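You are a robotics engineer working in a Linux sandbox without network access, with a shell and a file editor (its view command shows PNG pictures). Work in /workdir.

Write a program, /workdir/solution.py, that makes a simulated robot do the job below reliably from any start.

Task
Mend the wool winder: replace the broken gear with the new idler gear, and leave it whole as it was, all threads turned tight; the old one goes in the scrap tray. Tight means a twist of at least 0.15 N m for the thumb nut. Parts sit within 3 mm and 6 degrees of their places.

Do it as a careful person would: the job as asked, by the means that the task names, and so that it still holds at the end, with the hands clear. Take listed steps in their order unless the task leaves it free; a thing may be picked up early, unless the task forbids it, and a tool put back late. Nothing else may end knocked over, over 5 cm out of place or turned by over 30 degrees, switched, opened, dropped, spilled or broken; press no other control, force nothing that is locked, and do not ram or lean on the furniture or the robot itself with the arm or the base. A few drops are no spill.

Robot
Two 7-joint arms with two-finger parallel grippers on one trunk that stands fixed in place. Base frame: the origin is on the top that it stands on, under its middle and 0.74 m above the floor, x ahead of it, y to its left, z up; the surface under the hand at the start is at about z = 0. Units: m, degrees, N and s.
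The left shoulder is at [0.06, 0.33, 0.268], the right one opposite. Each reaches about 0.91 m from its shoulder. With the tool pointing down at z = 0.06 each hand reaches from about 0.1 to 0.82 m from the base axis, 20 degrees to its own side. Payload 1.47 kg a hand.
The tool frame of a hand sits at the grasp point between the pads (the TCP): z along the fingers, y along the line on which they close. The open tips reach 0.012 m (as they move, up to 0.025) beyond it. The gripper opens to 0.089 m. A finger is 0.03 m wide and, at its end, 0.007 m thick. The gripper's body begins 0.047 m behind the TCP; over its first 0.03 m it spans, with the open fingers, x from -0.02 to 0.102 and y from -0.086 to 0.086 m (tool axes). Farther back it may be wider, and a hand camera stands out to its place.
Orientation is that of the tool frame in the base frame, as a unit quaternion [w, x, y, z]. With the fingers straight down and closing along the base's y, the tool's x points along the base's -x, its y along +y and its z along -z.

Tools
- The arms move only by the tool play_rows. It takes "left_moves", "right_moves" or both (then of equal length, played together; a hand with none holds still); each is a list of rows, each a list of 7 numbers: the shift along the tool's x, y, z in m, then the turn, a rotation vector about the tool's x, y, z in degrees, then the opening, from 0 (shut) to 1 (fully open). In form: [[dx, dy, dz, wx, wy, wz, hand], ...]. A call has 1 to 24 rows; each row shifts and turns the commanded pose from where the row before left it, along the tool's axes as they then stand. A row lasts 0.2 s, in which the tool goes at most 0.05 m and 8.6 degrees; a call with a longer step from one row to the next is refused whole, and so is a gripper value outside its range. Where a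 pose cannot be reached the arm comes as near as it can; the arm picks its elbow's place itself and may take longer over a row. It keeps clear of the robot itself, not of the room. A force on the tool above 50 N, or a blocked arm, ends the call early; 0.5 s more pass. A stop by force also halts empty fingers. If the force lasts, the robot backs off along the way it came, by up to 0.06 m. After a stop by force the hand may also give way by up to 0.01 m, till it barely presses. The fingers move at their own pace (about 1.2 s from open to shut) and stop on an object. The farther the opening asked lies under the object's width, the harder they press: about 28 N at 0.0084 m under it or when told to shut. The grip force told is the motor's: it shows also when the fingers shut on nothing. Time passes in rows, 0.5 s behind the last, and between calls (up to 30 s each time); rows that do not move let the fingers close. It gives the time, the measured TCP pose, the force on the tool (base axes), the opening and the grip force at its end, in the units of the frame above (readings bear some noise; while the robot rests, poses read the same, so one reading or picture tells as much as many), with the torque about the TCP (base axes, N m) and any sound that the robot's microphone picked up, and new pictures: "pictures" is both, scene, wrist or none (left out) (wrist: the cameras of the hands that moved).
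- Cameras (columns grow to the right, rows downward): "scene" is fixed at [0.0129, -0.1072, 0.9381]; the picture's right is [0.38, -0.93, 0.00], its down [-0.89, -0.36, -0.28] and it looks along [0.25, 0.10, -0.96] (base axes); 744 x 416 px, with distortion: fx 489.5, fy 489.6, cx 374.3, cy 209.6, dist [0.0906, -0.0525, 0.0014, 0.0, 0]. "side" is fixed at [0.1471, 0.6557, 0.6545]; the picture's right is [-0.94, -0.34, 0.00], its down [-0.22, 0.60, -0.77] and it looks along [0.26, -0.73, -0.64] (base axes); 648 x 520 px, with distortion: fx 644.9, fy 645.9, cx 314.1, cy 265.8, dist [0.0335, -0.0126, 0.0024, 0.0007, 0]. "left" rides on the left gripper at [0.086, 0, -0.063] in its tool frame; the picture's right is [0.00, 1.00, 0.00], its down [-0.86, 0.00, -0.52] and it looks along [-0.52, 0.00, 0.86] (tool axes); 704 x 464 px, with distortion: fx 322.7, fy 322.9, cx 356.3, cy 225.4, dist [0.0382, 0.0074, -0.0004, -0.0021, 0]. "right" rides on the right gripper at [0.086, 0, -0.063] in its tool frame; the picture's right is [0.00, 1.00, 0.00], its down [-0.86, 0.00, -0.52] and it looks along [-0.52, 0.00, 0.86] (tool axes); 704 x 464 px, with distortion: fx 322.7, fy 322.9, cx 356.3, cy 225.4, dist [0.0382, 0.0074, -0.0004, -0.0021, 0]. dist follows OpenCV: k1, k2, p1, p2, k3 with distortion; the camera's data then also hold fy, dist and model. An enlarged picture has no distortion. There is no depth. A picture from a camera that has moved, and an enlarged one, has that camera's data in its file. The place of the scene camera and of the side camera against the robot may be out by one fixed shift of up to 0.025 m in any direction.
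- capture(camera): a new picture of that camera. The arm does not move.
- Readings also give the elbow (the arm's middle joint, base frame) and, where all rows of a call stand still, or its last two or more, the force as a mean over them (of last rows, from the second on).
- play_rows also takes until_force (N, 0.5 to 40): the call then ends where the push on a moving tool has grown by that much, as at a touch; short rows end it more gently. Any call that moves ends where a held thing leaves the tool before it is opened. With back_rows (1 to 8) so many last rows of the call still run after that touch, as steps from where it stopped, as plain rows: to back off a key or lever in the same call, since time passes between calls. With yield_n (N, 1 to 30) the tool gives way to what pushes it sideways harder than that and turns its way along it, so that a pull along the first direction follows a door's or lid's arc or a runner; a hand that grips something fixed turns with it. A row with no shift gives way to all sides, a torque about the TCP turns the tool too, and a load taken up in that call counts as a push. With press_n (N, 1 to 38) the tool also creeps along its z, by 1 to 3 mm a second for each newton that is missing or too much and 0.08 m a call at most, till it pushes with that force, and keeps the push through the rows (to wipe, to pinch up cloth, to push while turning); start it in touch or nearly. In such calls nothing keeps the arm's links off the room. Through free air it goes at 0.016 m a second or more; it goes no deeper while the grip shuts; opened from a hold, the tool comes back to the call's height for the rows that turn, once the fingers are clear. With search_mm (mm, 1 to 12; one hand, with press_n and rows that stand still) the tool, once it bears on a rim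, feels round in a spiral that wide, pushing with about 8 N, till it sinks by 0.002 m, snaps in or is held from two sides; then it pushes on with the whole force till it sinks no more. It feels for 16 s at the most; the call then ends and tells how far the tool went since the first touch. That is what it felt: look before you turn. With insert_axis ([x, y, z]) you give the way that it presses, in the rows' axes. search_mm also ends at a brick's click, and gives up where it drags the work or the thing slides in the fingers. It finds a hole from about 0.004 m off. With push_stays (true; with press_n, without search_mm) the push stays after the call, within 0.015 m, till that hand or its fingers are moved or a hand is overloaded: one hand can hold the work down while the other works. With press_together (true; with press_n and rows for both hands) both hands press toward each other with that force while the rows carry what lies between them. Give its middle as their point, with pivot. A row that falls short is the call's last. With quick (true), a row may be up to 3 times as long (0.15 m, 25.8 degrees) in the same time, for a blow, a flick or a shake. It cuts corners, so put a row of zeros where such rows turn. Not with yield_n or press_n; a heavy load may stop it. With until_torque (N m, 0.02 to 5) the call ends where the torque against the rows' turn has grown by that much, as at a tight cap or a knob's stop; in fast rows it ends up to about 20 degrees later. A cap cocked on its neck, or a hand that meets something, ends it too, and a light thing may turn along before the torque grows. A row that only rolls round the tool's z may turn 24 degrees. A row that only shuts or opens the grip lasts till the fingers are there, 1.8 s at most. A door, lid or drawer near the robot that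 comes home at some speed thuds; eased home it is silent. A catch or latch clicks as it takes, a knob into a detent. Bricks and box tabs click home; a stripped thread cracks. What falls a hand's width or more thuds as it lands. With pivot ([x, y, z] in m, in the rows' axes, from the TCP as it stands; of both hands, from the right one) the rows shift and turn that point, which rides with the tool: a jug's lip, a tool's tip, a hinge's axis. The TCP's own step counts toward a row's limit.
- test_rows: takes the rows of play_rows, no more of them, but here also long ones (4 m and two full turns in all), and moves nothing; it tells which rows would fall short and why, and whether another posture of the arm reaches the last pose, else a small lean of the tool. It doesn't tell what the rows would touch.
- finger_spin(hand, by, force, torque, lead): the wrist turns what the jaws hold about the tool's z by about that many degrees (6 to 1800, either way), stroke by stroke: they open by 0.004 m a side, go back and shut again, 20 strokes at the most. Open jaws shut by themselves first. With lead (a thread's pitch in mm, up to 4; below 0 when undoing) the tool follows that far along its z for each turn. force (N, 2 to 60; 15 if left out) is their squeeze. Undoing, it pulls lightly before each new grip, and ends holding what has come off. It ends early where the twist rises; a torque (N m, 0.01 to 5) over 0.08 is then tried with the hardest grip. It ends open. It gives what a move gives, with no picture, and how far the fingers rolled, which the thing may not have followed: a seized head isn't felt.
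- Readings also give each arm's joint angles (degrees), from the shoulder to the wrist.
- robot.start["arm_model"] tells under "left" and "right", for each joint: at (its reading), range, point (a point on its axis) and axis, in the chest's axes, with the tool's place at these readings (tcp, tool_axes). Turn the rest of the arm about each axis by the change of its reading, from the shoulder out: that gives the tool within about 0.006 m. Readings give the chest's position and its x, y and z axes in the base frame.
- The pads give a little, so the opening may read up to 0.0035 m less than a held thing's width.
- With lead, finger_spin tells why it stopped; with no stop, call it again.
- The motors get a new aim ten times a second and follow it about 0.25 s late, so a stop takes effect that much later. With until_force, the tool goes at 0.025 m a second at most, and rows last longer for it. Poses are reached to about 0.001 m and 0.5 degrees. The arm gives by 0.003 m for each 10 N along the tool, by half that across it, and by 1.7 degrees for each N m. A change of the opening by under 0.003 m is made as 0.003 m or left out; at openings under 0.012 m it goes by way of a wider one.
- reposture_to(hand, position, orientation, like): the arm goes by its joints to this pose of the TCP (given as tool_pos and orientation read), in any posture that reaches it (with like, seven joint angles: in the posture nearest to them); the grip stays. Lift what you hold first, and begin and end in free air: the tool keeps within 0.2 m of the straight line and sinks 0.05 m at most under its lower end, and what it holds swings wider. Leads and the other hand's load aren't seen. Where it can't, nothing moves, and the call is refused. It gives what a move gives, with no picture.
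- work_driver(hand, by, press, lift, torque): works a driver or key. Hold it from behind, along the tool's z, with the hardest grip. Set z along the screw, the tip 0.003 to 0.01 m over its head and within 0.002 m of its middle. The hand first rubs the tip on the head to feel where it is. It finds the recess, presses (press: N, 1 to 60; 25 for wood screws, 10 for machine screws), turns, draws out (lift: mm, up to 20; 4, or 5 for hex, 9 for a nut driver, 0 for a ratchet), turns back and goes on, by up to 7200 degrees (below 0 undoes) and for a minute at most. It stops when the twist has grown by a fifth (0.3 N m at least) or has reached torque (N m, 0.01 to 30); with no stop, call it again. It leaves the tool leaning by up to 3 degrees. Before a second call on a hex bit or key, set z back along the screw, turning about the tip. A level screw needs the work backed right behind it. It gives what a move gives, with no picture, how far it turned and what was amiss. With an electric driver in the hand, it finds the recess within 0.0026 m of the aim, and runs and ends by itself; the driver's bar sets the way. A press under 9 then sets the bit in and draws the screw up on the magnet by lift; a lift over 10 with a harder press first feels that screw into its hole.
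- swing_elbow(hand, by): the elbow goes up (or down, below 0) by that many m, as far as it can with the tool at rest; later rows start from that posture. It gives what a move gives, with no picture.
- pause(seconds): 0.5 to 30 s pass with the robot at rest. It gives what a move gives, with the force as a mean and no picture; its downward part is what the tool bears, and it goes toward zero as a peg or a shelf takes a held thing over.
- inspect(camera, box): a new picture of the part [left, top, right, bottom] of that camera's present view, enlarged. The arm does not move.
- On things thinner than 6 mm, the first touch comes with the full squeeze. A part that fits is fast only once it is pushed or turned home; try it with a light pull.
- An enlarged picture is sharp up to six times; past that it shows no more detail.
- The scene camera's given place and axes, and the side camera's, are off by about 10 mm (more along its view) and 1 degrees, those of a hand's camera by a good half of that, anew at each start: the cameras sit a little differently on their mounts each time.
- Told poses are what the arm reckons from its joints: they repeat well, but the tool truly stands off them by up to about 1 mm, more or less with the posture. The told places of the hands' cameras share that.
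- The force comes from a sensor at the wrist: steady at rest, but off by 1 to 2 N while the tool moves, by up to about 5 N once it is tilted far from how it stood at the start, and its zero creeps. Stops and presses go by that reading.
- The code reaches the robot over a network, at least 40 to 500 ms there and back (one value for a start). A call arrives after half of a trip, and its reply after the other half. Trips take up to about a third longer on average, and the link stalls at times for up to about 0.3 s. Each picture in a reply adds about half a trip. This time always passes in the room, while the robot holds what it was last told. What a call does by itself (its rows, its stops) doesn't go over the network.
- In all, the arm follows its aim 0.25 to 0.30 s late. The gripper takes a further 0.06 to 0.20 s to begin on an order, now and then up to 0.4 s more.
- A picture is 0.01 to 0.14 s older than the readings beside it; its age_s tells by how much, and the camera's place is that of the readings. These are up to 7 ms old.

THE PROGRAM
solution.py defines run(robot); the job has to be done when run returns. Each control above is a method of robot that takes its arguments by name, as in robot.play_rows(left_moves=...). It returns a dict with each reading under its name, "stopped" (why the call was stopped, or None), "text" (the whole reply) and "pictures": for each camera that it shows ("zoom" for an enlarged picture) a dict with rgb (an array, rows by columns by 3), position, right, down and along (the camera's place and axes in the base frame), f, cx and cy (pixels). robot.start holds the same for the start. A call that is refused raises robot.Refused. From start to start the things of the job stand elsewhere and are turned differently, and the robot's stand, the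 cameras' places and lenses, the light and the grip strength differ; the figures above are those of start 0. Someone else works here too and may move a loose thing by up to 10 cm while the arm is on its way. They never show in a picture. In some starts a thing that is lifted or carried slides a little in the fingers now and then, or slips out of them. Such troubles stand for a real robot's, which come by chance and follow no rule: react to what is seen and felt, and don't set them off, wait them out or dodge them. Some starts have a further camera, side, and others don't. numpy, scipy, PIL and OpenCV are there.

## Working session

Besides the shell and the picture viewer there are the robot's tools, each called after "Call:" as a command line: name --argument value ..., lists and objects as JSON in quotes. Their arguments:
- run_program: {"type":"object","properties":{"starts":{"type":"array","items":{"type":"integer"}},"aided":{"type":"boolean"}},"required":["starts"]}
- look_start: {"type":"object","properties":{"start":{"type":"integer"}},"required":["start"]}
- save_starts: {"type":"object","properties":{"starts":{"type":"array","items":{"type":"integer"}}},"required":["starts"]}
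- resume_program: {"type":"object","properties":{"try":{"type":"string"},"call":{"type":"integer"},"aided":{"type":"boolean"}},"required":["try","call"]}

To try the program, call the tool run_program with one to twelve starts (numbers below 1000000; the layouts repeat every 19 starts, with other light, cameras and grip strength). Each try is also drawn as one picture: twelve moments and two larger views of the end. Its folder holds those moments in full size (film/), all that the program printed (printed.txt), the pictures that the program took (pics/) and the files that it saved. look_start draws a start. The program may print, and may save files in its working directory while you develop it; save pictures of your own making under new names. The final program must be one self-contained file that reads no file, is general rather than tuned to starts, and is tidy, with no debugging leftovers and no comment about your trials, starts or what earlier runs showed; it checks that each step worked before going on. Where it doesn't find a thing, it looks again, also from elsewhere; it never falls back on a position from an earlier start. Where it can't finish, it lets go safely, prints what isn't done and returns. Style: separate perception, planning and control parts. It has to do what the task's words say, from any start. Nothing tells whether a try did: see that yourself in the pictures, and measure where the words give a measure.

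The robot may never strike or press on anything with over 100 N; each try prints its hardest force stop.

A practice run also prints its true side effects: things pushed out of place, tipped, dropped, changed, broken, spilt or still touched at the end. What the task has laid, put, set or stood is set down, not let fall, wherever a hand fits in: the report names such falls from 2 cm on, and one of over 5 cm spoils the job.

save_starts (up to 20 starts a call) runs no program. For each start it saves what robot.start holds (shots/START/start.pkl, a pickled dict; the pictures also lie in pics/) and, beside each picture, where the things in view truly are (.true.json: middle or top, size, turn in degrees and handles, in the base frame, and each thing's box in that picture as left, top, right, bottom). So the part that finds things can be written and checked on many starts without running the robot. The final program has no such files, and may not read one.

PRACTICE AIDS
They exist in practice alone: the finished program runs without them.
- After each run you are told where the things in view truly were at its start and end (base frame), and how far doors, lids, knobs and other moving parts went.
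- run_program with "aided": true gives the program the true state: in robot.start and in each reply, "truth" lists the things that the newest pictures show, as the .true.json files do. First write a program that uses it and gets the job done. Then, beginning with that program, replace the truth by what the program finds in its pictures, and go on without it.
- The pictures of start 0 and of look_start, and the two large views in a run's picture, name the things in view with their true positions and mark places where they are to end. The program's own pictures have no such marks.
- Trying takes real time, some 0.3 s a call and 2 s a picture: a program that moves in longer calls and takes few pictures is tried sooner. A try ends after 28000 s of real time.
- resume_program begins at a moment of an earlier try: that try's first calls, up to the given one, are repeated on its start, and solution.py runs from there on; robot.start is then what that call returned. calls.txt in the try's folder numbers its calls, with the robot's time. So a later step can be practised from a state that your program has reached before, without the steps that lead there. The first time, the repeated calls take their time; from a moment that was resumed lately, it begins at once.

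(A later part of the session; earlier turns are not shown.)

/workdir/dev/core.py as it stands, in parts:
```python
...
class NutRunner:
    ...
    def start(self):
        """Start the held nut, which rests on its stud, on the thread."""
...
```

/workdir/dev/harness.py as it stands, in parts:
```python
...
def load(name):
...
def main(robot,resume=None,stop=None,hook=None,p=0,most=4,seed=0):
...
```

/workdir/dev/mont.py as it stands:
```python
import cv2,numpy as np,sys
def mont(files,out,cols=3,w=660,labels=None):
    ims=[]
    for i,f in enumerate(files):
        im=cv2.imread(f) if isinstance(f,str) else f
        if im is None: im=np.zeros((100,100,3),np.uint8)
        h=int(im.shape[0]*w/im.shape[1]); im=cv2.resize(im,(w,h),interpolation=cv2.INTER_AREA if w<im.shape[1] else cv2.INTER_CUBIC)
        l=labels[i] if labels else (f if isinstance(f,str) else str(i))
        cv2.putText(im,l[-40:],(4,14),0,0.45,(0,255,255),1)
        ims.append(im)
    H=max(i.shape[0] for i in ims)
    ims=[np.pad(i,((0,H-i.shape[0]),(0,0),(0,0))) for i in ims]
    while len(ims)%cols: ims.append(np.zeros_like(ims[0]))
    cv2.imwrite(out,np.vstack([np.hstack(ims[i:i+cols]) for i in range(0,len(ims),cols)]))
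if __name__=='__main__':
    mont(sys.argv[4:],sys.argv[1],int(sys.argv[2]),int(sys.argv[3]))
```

```bash
cd /workdir; P=runs/072_start1064/pics; python3 dev/mont.py /tmp/m.png 3 430 $P/055_zoom.png $P/059_zoom.png $P/073_zoom.png $P/082_zoom.png runs/072_start1064/film/$(ls runs/072_start1064/film | sed -n 4p) runs/072_start1064/film/$(ls runs/072_start1064/film | sed -n 5p); ls runs/072_start1064/film; for n in 073 082; do python3 -c "
import json;d=json.load(open('$P/${n}_zoom.json'));print({k:d[k] for k in d if k in('position','along','down')})"; done; grep -n "def spot_choices" -A42 solution.py
```

```text
00_0s.png
01_30s.png
02_64s.png
03_90s.png
04_116s.png
05_154s.png
06_218s.png
07_278s.png
08_346s.png
09_428s.png
10_593s.png
11_659s.png
{'position': [0.2414, 0.0305, 0.1652], 'down': [0.1714, -0.835, 0.5229], 'along': [0.1044, -0.5124, -0.8524]}
{'position': [0.3377, -0.244, 0.1981], 'down': [0.1741, -0.8596, -0.4803], 'along': [-0.1024, 0.4693, -0.8771]}
1177:def spot_choices(bench, hand, worker):
1178-    """The ways to put the held part down clear of everything and of the work to come, handy for the worker."""
1179-    part = hand.load
1180-    _, rest = best_rest(part, hand.pinch, hand.hold)
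1181-    if rest is None:
1182-        return []
1183-    sites = [carry(bench.winder.pose, (x * MM, 0, 0))[:2] for x in (SPINDLE_X, 0, DRIVE_X, 100)]
1184-    sites += [flat(thing.pose) for thing in bench.things(but=bench.winder)] + bench.bad_spots
1185-    plan = CHART.points(0.0)
1186-    from_work = np.min([np.linalg.norm(plan[..., :2] - site, axis=2) for site in sites], axis=0)
1187-    from_any, from_tall = (ndimage.distance_transform_edt(bench.heights() <= z) * CHART.cell for z in (0, 0.14))
1188-    room = np.minimum(from_any, from_work - (0.11 if part.shape.corners[:, 2].max() > 0.05 else 0.05))
1189-    places = plan[::4, ::4][room[::4, ::4] > 0.015]
1190-    effort = np.array([distance(place[:2], flat(bench.winder.pose)) / 0.1 + worker.strain_over(place[:2])
1191-                       + (hand is not worker) * min(hand.strain_over(place[:2]), 5) for place in places])
1192-    effort += np.maximum(0, 0.17 - from_tall[CHART.index(places)]) / 0.04
1193-    bearings = np.degrees(np.arctan2(*(places - worker.shoulder).T[1::-1]))
1194-    lying = lean(rest) > 45
1195-    next_ways = ways_to_take(part, rest if lying else part.shape.grounded(levelled(rest)))[:12]
1196-    heights, choices = bench.heights(margin=0.012), []
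1197-    for yaw in range(0, 360, 45):
1198-        spin = twist(hand.tool) - twist(rest @ inverse(hand.hold)) + yaw
1199-        stance = turn('z', spin) @ rest
1200-        spare = room[CHART.index(places[:, None] + carry(stance, part.shape.skin[::7]))].min(axis=1)
1201-        later = np.min([cost + (wrap(twist(tool) + spin - bearings - 180) / 130) ** 4
1202-                        + 6 * cramped(heights, turn('z', spin) @ tool, places) for cost, tool, _ in next_ways],
1203-                       axis=0, initial=50)
1204-        cost = effort + later + abs(wrap(yaw)) / 180 - np.minimum(spare, 0.13 if lying else 0.045) / 0.012
1205-        cost[spare < 0.008] = np.inf
1206-        choices += [Choice(hand, shifted(stance, places[i]) @ inverse(hand.hold), hand.pinch.width + RELEASE, cost[i])
1207-                    for i in np.argsort(cost)[:120]]
1208-    return choices
1209-
1210-
1211-def tray_choices(bench, hand):
1212-    """The ways to put the held gear in the tray: flat, or aslant if the tray is too near to the shoulder for that."""
1213-    tray = bench.tray.pose
1214-    hinge = np.cross(UP, unit([*(flat(tray) - hand.shoulder[:2]), 0]))
1215-    choices = []
1216-    for angle, yaw in product((0, 8, 15, 22), range(0, 360, 15)):
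1217-        gear = shifted(hand.load.shape.grounded(turn(hinge, angle) @ turn('z', yaw)), [*flat(tray), TRAY_FLOOR])
1218-        choices.append(Choice(hand, gear @ inverse(hand.hold), hand.pinch.width + RELEASE, angle / 5))
1219-    return choices
```

View /tmp/m.png

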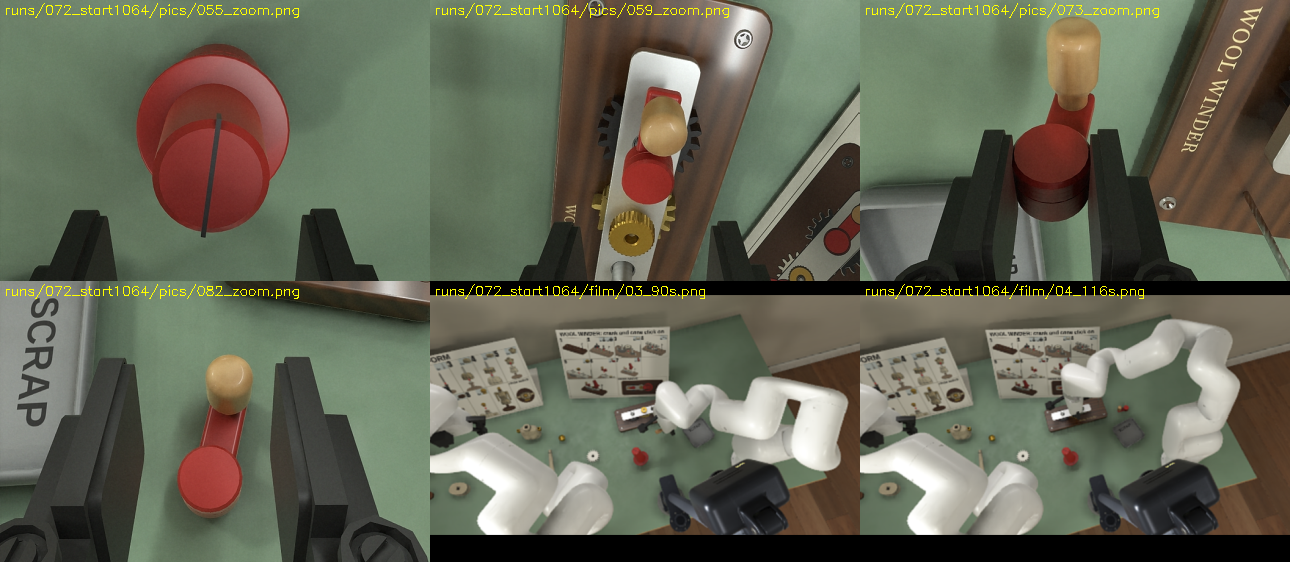

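```bash
cd /workdir; cat > solution.py <<'EOF'
import sys; sys.path.insert(0,'/workdir/dev'); import harness
def run(robot): harness.main(robot, stop=3)
EOF
```

```text
(no output)
```

Call:
run_program --starts '[1064]' --aided true

```text
start 1064: the program ran to its end; ended at 98 s after 63 calls; force stops 0; side effects: none; picture: runs/073_start1064/film.png
truly, at the start (base frame, m): drive gear middle [0.365, 0.045, 0.043], turned -90.0 degrees; spindle gear middle [0.365, -0.039, 0.042], turned -90.0 degrees; idler gear middle [0.249, 0.238, 0.006], turned 18.0 degrees; bridge plate middle [0.365, 0.009, 0.036], turned -90.0 degrees; thumb nut middle [0.365, -0.003, 0.048], turned -90.0 degrees; crank middle [0.365, 0.059, 0.077], turned -90.0 degrees; winding cone middle [0.365, -0.043, 0.104], turned -90.0 degrees; broken gear middle [0.365, -0.003, 0.024], turned -90.0 degrees; dish top [0.225, -0.19, 0.004], turned -75.0 degrees; wool winder leaflet middle [0.567, 0.053, 0.133], turned -104.0 degrees; finial middle [0.355, 0.34, 0.015], turned -180.0 degrees; scrap tray middle [0.225, -0.19, 0.009], turned -75.0 degrees; padded arm middle [0.272, 0.404, 0.007], turned -93.0 degrees; bust section middle [0.408, 0.45, 0.04], turned -100.0 degrees
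truly, at the end (base frame, m): drive gear middle [0.365, 0.045, 0.043], turned -90.0 degrees; spindle gear middle [0.365, -0.039, 0.042], turned -90.0 degrees; idler gear middle [0.249, 0.238, 0.006], turned 18.0 degrees; bridge plate middle [0.365, 0.009, 0.036], turned -90.0 degrees; thumb nut middle [0.365, -0.003, 0.048], turned -90.0 degrees; crank middle [0.259, -0.043, 0.019], turned -90.0 degrees; winding cone middle [0.185, 0.065, 0.048], turned -135.0 degrees; broken gear middle [0.365, -0.003, 0.024], turned -90.0 degrees; dish top [0.225, -0.19, 0.004], turned -75.0 degrees; scrap tray middle [0.225, -0.19, 0.009], turned -75.0 degrees; wool winder leaflet middle [0.567, 0.053, 0.133], turned -104.0 degrees; padded arm middle [0.273, 0.484, 0.007], turned -86.0 degrees; bust section middle [0.408, 0.45, 0.04], turned -100.0 degrees; dress form foot middle [0.335, 0.6, 0.013], turned -90.0 degrees; padded arm middle [0.272, 0.404, 0.007], turned -93.0 degrees; finial middle [0.355, 0.34, 0.015], turned -180.0 degrees
```

```bash
cd /workdir; cp dev/sol072.py solution.py; grep -n "=== step 2" -A40 runs/073_start1064/log.txt | cut -c1-230; diff <(head -58 runs/073_start1064/calls.txt | cut -d' ' -f1,4) <(head -58 runs/072_start1064/calls.txt| cut -d' ' -f1,4) | head
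```

```text
78:=== step 2 take off the crank call 48 real 137 cpu 9
79-    rank 1 of 1 ('r (365.12 45.62 84.89 | 0.0 0.0 -78.1) pen 0.0 str 0.0', '') 0.0s
80-#49 lay_aside/take/take_off/approach/travel/reaches test_rows every row is in reach
81-#50 74s lay_aside/take/take_off/approach/travel/go r (365.60 45.20 144.30 | -0.1 -0.2 -78.2) F [0.1 0.  0.3] Tz 0.000 w 38.1/0 j3 68 j7 -33
82-#51 75s lay_aside/take/take_off/approach/travel/raise_elbow r (365.40 45.50 144.70 | -0.1 -0.2 -78.2) F [0.1 0.  0.2] Tz 0.000 w 38.1/0 j3 30 j7 -46 right hand out of reach, approached as far as the arm can: row 1
83-#52 lay_aside/take/take_off/sight_winder/_view_of_seat/look inspect right [164, 67, 532, 310]
84-#53 80s lay_aside/take/take_off/come_down/go r (364.80 45.10 85.60 | -0.1 -0.2 -78.2) F [0.  0.  0.4] Tz 0.000 w 38.1/0 j3 28 j7 -42
85-#54 82s lay_aside/take/take_off/close_on/set_opening r (364.80 45.10 85.70 | -0.1 -0.2 -78.2) F [0.  0.  0.6] Tz 0.010 w 21.5/28 j3 28 j7 -42
86-#55 83s lay_aside/take/take_off/lift r (364.70 45.20 105.60 | -0.1 -0.2 -78.2) F [0.2 0.  0.1] Tz 0.000 w 21.5/28 j3 29 j7 -44 heard: pop
87-    rank 752 of 960 ('r (258.22 -55.72 27.19 | -0.1 -0.2 -78.2) pen -2.5 str 0.0', '') 0.3s
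88-#56 lay_aside/set_down/approach/travel/reaches test_rows every row is in reach
89-#57 88s lay_aside/set_down/approach/travel/go r (258.30 -56.40 67.30 | 0.1 0.1 -78.3) F [0.1 0.  0.2] Tz 0.000 w 21.5/28 j3 33 j7 -54
90-#58 90s lay_aside/set_down/lower r (259.10 -56.00 38.70 | 0.1 0.1 -78.2) F [0.  0.1 0.1] Tz 0.000 w 21.5/28 j3 34 j7 -49
91-#59 93s lay_aside/set_down/lower/feel_down r (259.10 -55.80 27.60 | 0.1 0.1 -78.2) F [ 0.3 -0.1  0.7] Tz 0.000 w 21.5/28 j3 33 j7 -46 TOUCH
92-#60 94s lay_aside/set_down/lower/let_go r (259.10 -55.90 27.50 | 0.1 0.1 -78.2) F [ 0.1 -0.2  0.4] Tz 0.000 w 30.7/0 j3 33 j7 -46
93-#61 97s lay_aside/set_down/lower/let_go r (258.50 -55.80 87.00 | 0.1 0.1 -78.2) F [0.2 0.  0.3] Tz 0.000 w 30.7/0 j3 32 j7 -56
94-#62 lay_aside/set_down/confirm/look inspect right [232, 105, 487, 273]
95-    rec crank OK (257.70 -55.68 0.46 | -0.0 0.0 90.3) d [-0.44 -0.13  0.46 -0.01 -0.01 -0.36] score 0.88 n 283 tint 0.71 fits 1 0.1s mid [257.64 -42.13  19.7 ] TRUE [259. -43.  19.] yaw -90.0 tilt 0
96-#63 _run_module_as_main/_run_code capture scene 
33,37c33,37
< 33 capture
< 34 test_rows
< 35 play_rows
< 36 swing_elbow
< 37 inspect
---
> 33 test_rows
> 34 play_rows
> 35 inspect
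```

```bash
cd /workdir; cat > solution.py <<'EOF'
def run(robot):
    print(robot.start['text'])
    for k in range(3):
        r = robot.play_rows(right_moves=[[0,0,0.0012,0,0,0,0.1]]*20, until_force=3.5)
        print('---', r['stopped'], '\n'.join(l for l in r['text'].split('\n') if not l.startswith(('left','chest'))))
        if r['right_tool_pos'][2] < 0.05: break
    robot.capture(camera='scene'); robot.capture(camera='side')
EOF
```

```text
(no output)
```

Call:
resume_program --try "072_start1064" --call 54

```text
start 1064: the program ran to its end; ended at 88 s after 5 calls; force stops 0; side effects: ww crank is still touched; picture: runs/074_start1064/film.png
truly, at the start (base frame, m): drive gear middle [0.365, 0.045, 0.043], turned -90.0 degrees; spindle gear middle [0.365, -0.039, 0.042], turned -90.0 degrees; idler gear middle [0.249, 0.238, 0.006], turned 18.0 degrees; bridge plate middle [0.365, 0.009, 0.036], turned -90.0 degrees; thumb nut middle [0.365, -0.003, 0.048], turned -90.0 degrees; crank middle [0.365, 0.059, 0.077], turned -90.0 degrees; winding cone middle [0.365, -0.043, 0.104], turned -90.0 degrees; broken gear middle [0.365, -0.003, 0.024], turned -90.0 degrees; dish top [0.225, -0.19, 0.004], turned -75.0 degrees; wool winder leaflet middle [0.567, 0.053, 0.133], turned -104.0 degrees; finial middle [0.355, 0.34, 0.015], turned -180.0 degrees; scrap tray middle [0.225, -0.19, 0.009], turned -75.0 degrees; padded arm middle [0.272, 0.404, 0.007], turned -93.0 degrees; bust section middle [0.408, 0.45, 0.04], turned -100.0 degrees
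truly, at the end (base frame, m): drive gear middle [0.365, 0.045, 0.043], turned -90.0 degrees; spindle gear middle [0.365, -0.039, 0.042], turned -90.0 degrees; idler gear middle [0.249, 0.238, 0.006], turned 18.0 degrees; bridge plate middle [0.365, 0.009, 0.036], turned -90.0 degrees; thumb nut middle [0.365, -0.003, 0.048], turned -90.0 degrees; crank middle [0.259, -0.041, 0.027], turned -124.0 degrees; winding cone middle [0.185, 0.064, 0.048], turned -135.0 degrees; broken gear middle [0.365, -0.003, 0.024], turned -90.0 degrees; dish top [0.225, -0.19, 0.004], turned -75.0 degrees; scrap tray middle [0.225, -0.19, 0.009], turned -75.0 degrees; wool winder leaflet middle [0.567, 0.053, 0.133], turned -104.0 degrees; padded arm middle [0.273, 0.484, 0.007], turned -86.0 degrees; bust section middle [0.408, 0.45, 0.04], turned -100.0 degrees; dress form foot middle [0.335, 0.6, 0.013], turned -90.0 degrees; finial middle [0.355, 0.34, 0.015], turned -180.0 degrees; padded arm middle [0.272, 0.404, 0.007], turned -93.0 degrees
t_elbow: [0.0239, -0.275, 0.5579]
right joints allow a turn about the tool's z of: [270.0, -120.0]
chest position: [-0.0, -0.0001, 0.2681]
chest axes: [[1.0, 0.0, 0.0], [0.0, 1.0, 0.0], [0.0, 0.0, 1.0]]
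stopped in row 3 (right hand): the force on the tool changed by as much as was asked; the commanded pose now lies on the row's line, as far along as the tool got
--- stopped in row 2 (right hand): the force on the tool changed by as much as was asked; the commanded pose now lies on the row's line, as far along as the tool got t: 85.3
right_tool_pos: [0.2589, -0.0546, 0.0617]
right_orientation: [0.001, 0.632, 0.775, -0.002]
right_ft_force: [-0.1, -0.1, 1.0]
right_torque: [0.0, -0.01, 0.0]
right_grip_width: 0.0215
right_finger_force: 28.0
right_joint angles: [-9.9, -12.7, 67.4, 154.2, 21.6, 32.9, -63.1]
right_elbow: [0.0239, -0.275, 0.5579]
right joints allow a turn about the tool's z of: [270.0, -120.0]
stopped in row 2 (right hand): the force on the tool changed by as much as was asked; the commanded pose now lies on the row's line, as far along as the tool got
--- stopped in row 3 (right hand): the force on the tool changed by as much as was asked; the commanded pose now lies on the row's line, as far along as the tool got t: 86.4
right_tool_pos: [0.2589, -0.0545, 0.0617]
right_orientation: [0.001, 0.632, 0.775, -0.002]
right_ft_force: [-0.4, 0.0, 1.2]
right_torque: [0.02, 0.01, 0.0]
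right_grip_width: 0.0215
right_finger_force: 27.6
right_joint angles: [-9.9, -12.6, 67.3, 154.2, 21.6, 32.9, -63.1]
right_elbow: [0.0249, -0.2752, 0.558]
right joints allow a turn about the tool's z of: [270.0, -120.0]
stopped in row 3 (right hand): the force on the tool changed by as much as was asked; the commanded pose now lies on the row's line, as far along as the tool got
--- stopped in row 3 (right hand): the force on the tool changed by as much as was asked; the commanded pose now lies on the row's line, as far along as the tool got t: 87.5
right_tool_pos: [0.2589, -0.0546, 0.0616]
right_orientation: [0.001, 0.632, 0.775, -0.002]
right_ft_force: [-0.1, -0.1, 1.3]
right_torque: [-0.01, 0.0, 0.0]
right_grip_width: 0.0215
right_finger_force: 27.8
right_joint angles: [-9.9, -12.7, 67.3, 154.2, 21.5, 32.9, -63.0]
right_elbow: [0.0249, -0.2752, 0.558]
right joints allow a turn about the tool's z of: [270.0, -120.0]
stopped in row 3 (right hand): the force on the tool changed by as much as was asked; the commanded pose now lies on the row's line, as far along as the tool got
```

```bash
cd /workdir; cp dev/sol072.py solution.py; ls runs/074_start1064/pics runs/074_start1064/film; head -20 runs/074_start1064/printed.txt | cut -c1-150
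```

```text
runs/074_start1064/film:
00_0s.png
01_6s.png
02_20s.png
03_30s.png
04_35s.png
05_46s.png
06_52s.png
07_64s.png
08_71s.png
09_77s.png
10_88s.png
11_88s.png

runs/074_start1064/pics:
072_scene.json
072_scene.png
073_side.json
073_side.png
t: 84.3
left_tool_pos: [0.27, 0.52, 0.3998]
left_orientation: [0.003, 1.0, 0.0, 0.001]
left_ft_force: [-0.4, 0.2, 0.2]
left_torque: [-0.02, -0.06, -0.01]
left_grip_width: 0.0888
left_finger_force: 0.0
left_joint angles: [-40.4, -35.3, -1.3, 119.9, -0.5, 95.4, -41.4]
left_elbow: [-0.0369, 0.2489, 0.5381]
right_tool_pos: [0.2586, -0.055, 0.0616]
right_orientation: [0.002, 0.632, 0.775, -0.004]
right_ft_force: [-0.5, -0.5, 1.3]
right_torque: [-0.04, -0.01, 0.0]
right_grip_width: 0.0215
right_finger_force: 28.2
right_joint angles: [-9.9, -12.8, 67.3, 154.2, 21.7, 33.0, -63.2]
right_elbow: [0.0239, -0.275, 0.5579]
right joints allow a turn about the tool's z of: [270.0, -120.0]
chest position: [-0.0, -0.0001, 0.2681]
chest axes: [[1.0, 0.0, 0.0], [0.0, 1.0, 0.0], [0.0, 0.0, 1.0]]
```

View /workdir/runs/074_start1064/film.png

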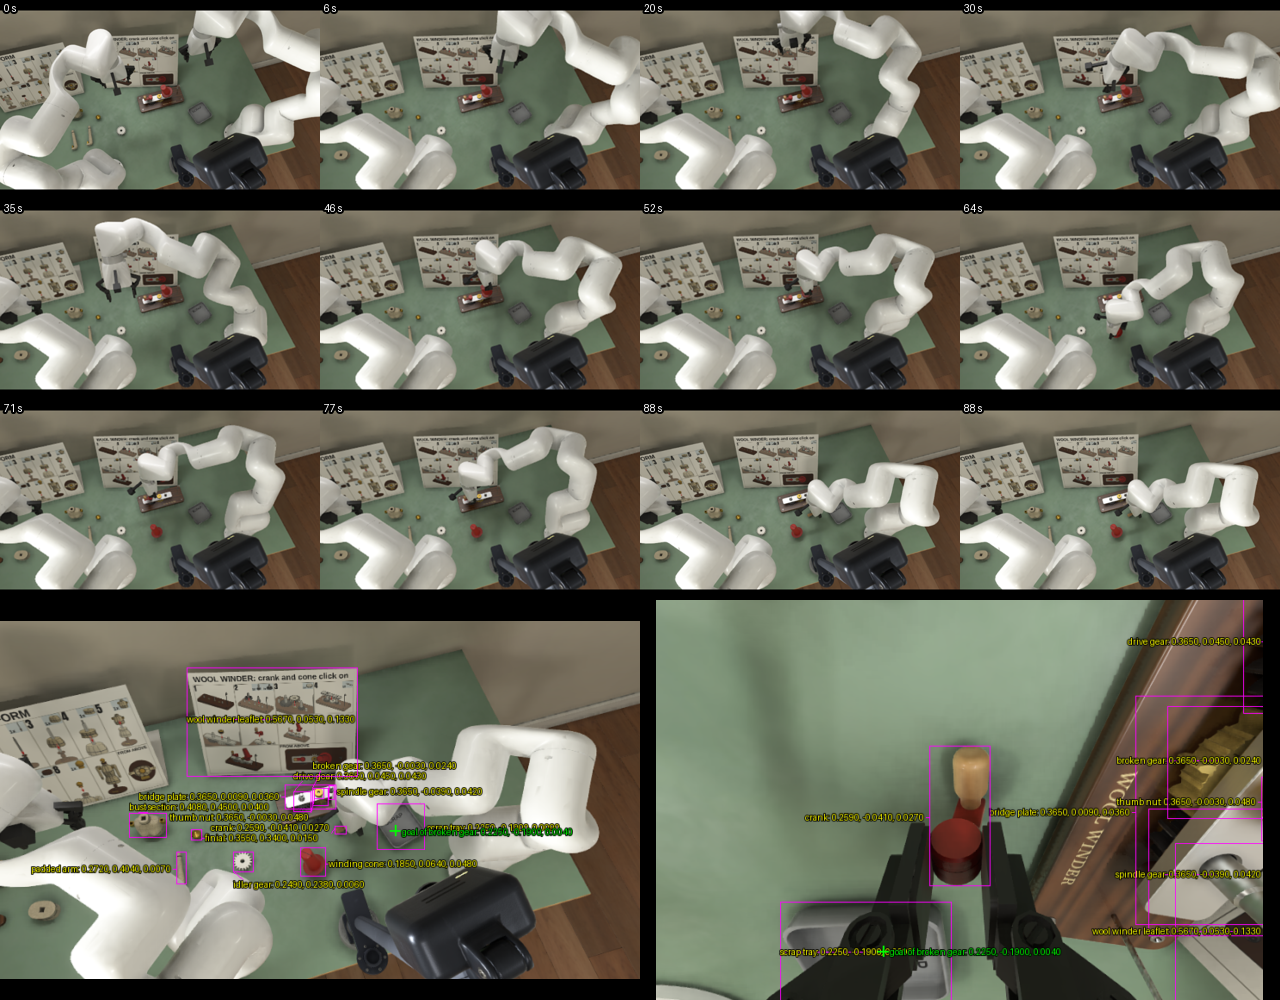

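```bash
cd /workdir; cat > solution.py <<'EOF'
def run(robot):
    r = robot.capture(camera='right')
    print([t for t in r['truth'] if t['name'] == 'crank'])
    robot.capture(camera='side')
    r = robot.play_rows(right_moves=[[0,0,-0.01,0,0,0,0.0]]*4)
    r = robot.capture(camera='right')
    print([t for t in r['truth'] if t['name'] == 'crank'])
EOF
```

```text
(no output)
```

Call:
resume_program --try "072_start1064" --call 54 --aided true

```text
start 1064: the program ran to its end; ended at 86 s after 4 calls; force stops 0; side effects: ww crank is still touched; picture: runs/075_start1064/film.png
truly, at the start (base frame, m): drive gear middle [0.365, 0.045, 0.043], turned -90.0 degrees; spindle gear middle [0.365, -0.039, 0.042], turned -90.0 degrees; idler gear middle [0.249, 0.238, 0.006], turned 18.0 degrees; bridge plate middle [0.365, 0.009, 0.036], turned -90.0 degrees; thumb nut middle [0.365, -0.003, 0.048], turned -90.0 degrees; crank middle [0.365, 0.059, 0.077], turned -90.0 degrees; winding cone middle [0.365, -0.043, 0.104], turned -90.0 degrees; broken gear middle [0.365, -0.003, 0.024], turned -90.0 degrees; dish top [0.225, -0.19, 0.004], turned -75.0 degrees; wool winder leaflet middle [0.567, 0.053, 0.133], turned -104.0 degrees; finial middle [0.355, 0.34, 0.015], turned -180.0 degrees; scrap tray middle [0.225, -0.19, 0.009], turned -75.0 degrees; padded arm middle [0.272, 0.404, 0.007], turned -93.0 degrees; bust section middle [0.408, 0.45, 0.04], turned -100.0 degrees
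truly, at the end (base frame, m): drive gear middle [0.365, 0.045, 0.043], turned -90.0 degrees; spindle gear middle [0.365, -0.039, 0.042], turned -90.0 degrees; idler gear middle [0.249, 0.238, 0.006], turned 18.0 degrees; bridge plate middle [0.365, 0.009, 0.036], turned -90.0 degrees; thumb nut middle [0.365, -0.003, 0.048], turned -90.0 degrees; crank middle [0.259, -0.042, 0.067], turned -124.0 degrees; winding cone middle [0.185, 0.064, 0.048], turned -135.0 degrees; broken gear middle [0.365, -0.003, 0.024], turned -90.0 degrees; dish top [0.225, -0.19, 0.004], turned -75.0 degrees; scrap tray middle [0.225, -0.19, 0.009], turned -75.0 degrees; wool winder leaflet middle [0.567, 0.053, 0.133], turned -104.0 degrees; padded arm middle [0.273, 0.484, 0.007], turned -86.0 degrees; bust section middle [0.408, 0.45, 0.04], turned -100.0 degrees; dress form foot middle [0.335, 0.6, 0.013], turned -90.0 degrees; padded arm middle [0.272, 0.404, 0.007], turned -93.0 degrees; finial middle [0.355, 0.34, 0.015], turned -180.0 degrees
[{'name': 'crank', 'centre': [0.258, -0.042, 0.027], 'size': [0.049, 0.022, 0.038], 'yaw': -124.0, 'tilt': 78, 'foot_top_z': [-0.003, 0.057]}]
[{'name': 'crank', 'centre': [0.259, -0.042, 0.067], 'size': [0.049, 0.022, 0.038], 'yaw': -124.0, 'tilt': 78, 'foot_top_z': [0.037, 0.097]}]
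```

```bash
cd /workdir; cp dev/sol072.py solution.py; ls runs/075_start1064/pics; P=runs/075_start1064/pics; python3 - <<'EOF'
import cv2,glob,sys
sys.path.insert(0,'dev')
from mont import mont
fs=sorted(glob.glob('runs/075_start1064/pics/*.png'))
ims=[cv2.imread(f) for f in fs]
ims=[im[120:400,200:520] if 'right' in f else im for f,im in zip(fs,ims)]
mont(ims+['runs/072_start1064/pics/073_zoom.png'],'/tmp/m.png',2,560)
EOF
```

```text
070_right.json
070_right.png
071_side.json
071_side.png
073_right.json
073_right.png
```

View /tmp/m.png

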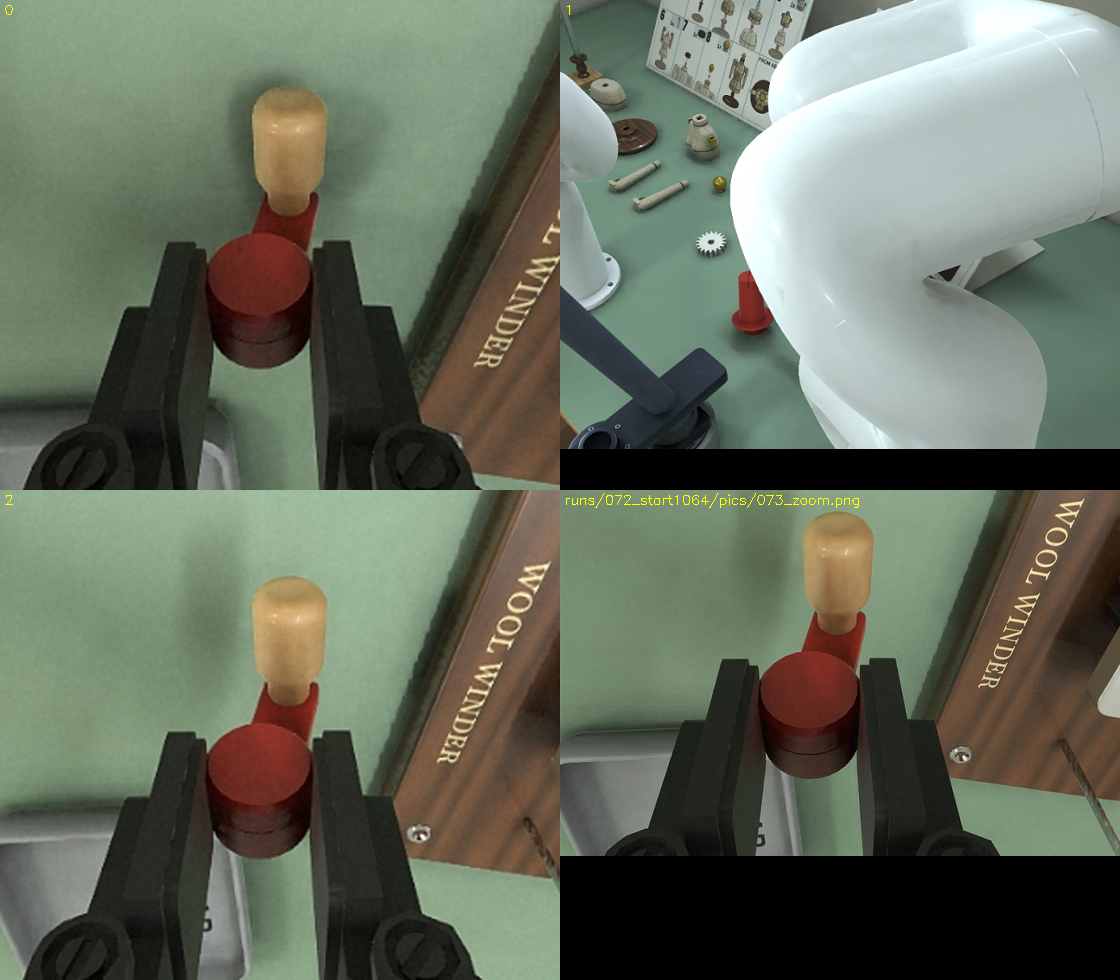

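```bash
cd /workdir; cmp solution.py dev/sol072.py && echo same; sed -n 1,45p solution.py; grep -n "^# \|^    # ----" solution.py | head -70; grep -n -i "trial\|earlier run\|start [0-9]\|debug\|TODO\|hack\|layout" solution.py; grep -n "print(" solution.py; grep -n "^import\|^from" solution.py; tail -32 solution.py
```

```text
same
"""Mend the wool winder: strip it down to its gears, swap the idler, and build it up again."""
from collections import namedtuple
from functools import cache, cached_property, partial
from itertools import chain, cycle, product

import cv2
import numpy as np
from scipy import ndimage
from scipy.spatial.transform import Rotation

MM = 0.001
UP = np.array([0.0, 0.0, 1.0])


# ======================================================================================
# Geometry: poses are 4 x 4 matrices, lengths are in m, angles in degrees
# ======================================================================================

def pose(position=(0, 0, 0), rotation=None):
    T = np.eye(4)
    T[:3, 3] = position
    if rotation is not None:
        T[:3, :3] = rotation
    return T


def turn(axis, degrees):
    """A pure rotation about 'x', 'y', 'z' or a unit vector."""
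    axis = np.eye(3)['xyz'.index(axis)] if isinstance(axis, str) else np.asarray(axis, float)
    return pose(rotation=Rotation.from_rotvec(axis * np.radians(degrees)).as_matrix())


def upright(x, y, z, yaw):
    return pose((x, y, z)) @ turn('z', yaw)


def inverse(T):
    return pose(-T[:3, :3].T @ T[:3, 3], T[:3, :3].T)


def carry(T, points):
    return np.asarray(points, float) @ T[:3, :3].T + T[:3, 3]


def shifted(T, shift):
15:# ======================================================================================
16:# Geometry: poses are 4 x 4 matrices, lengths are in m, angles in degrees
17:# ======================================================================================
111:# ======================================================================================
112:# Solids: what the things look like, as edges to find and convex pieces that hide or collide
113:# ======================================================================================
336:# ======================================================================================
337:# The things of the job. The winder's frame has its origin under the stud, x toward the crank
338:# ======================================================================================
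524:# ======================================================================================
525:# Perception: cameras, and fitting shapes to the edges in their pictures
526:# ======================================================================================
717:# ======================================================================================
718:# Perception: finding things by their outlines and tints
719:# ======================================================================================
898:# ======================================================================================
899:# Perception: what stands where on the bench
900:# ======================================================================================
1046:# ======================================================================================
1047:# Planning: grasps, places to put things, and routes
1048:# ======================================================================================
1279:# ======================================================================================
1280:# Control: one hand's moves, its touch and its camera
1281:# ======================================================================================
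1336:    # ---- readings
1358:    # ---- reach
1400:    # ---- rows
1445:    # ---- moves
1515:    # ---- the fingers
1549:    # ---- the camera
1575:# ======================================================================================
1576:# Control: the two hands as a crew that travels over the bench and looks for things
1577:# ======================================================================================
1592:    # ---- getting about
1633:    # ---- the first look round
1684:    # ---- finding one thing
1767:    # ---- looking at the work in hand
1803:# ======================================================================================
1804:# Control: clicking parts on, and turning the thumb nut
1805:# ======================================================================================
1926:# ======================================================================================
1927:# The job
1928:# ======================================================================================
1983:    # ---- taking hold
2073:    # ---- putting down
2129:    # ---- building the winder up again
1957:                print(f'Setback: {setback}.')
2172:            print('Not done: ' + '; '.join(name for name, _ in steps[done:]) + '.')
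2174:    print('The winder is mended, and the broken gear is in the scrap tray.')
2:from collections import namedtuple
3:from functools import cache, cached_property, partial
4:from itertools import chain, cycle, product
6:import cv2
7:import numpy as np
8:from scipy import ndimage
9:from scipy.spatial.transform import Rotation
        bench, crew = self.bench, self.crew
        hand = self.take_upright(part)
        hover = max(0.03, SHAFT_TOPS - part.seat[2, 3])
        place, hold = crew.approach(seat_choices(bench, hand), hover, f"the {part.name}'s seat").detail, hand.hold
        if not (crew.sight_load(hand) and hand.holds_squarely and swing(hold, hand.hold) < 25):
            raise Setback(f"the {part.name} isn't seen to sit straight in the fingers")
        winder = crew.sight_winder(part)
        tool = winder @ place @ inverse(hand.hold)
        hand.go(raised(tool, hover - 0.003))
        hand.tare()
        ease_on(hand, tool[2, 3] + {'thread': THREAD, 'click': 0.001, None: 0.0}[part.fixing])
        if part.fixing == 'click':
            click_on(hand)
        elif part.fixing == 'thread':
            runner = NutRunner(hand, part, winder @ part.seat)
            runner.start()
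            runner.run_down()
        hand.let_go()
        if not crew.shows_seated(part, winder @ place):
            raise Setback(f"the {part.name} isn't seen on its seat")
        bench.note(part, seated=True)


def run(robot):
    job = Job(robot)
    steps = job.steps()
    for done, (_, step) in enumerate(steps):
        if not job.attempt(step):
            job.give_up()
            print('Not done: ' + '; '.join(name for name, _ in steps[done:]) + '.')
            return
    print('The winder is mended, and the broken gear is in the scrap tray.')
```

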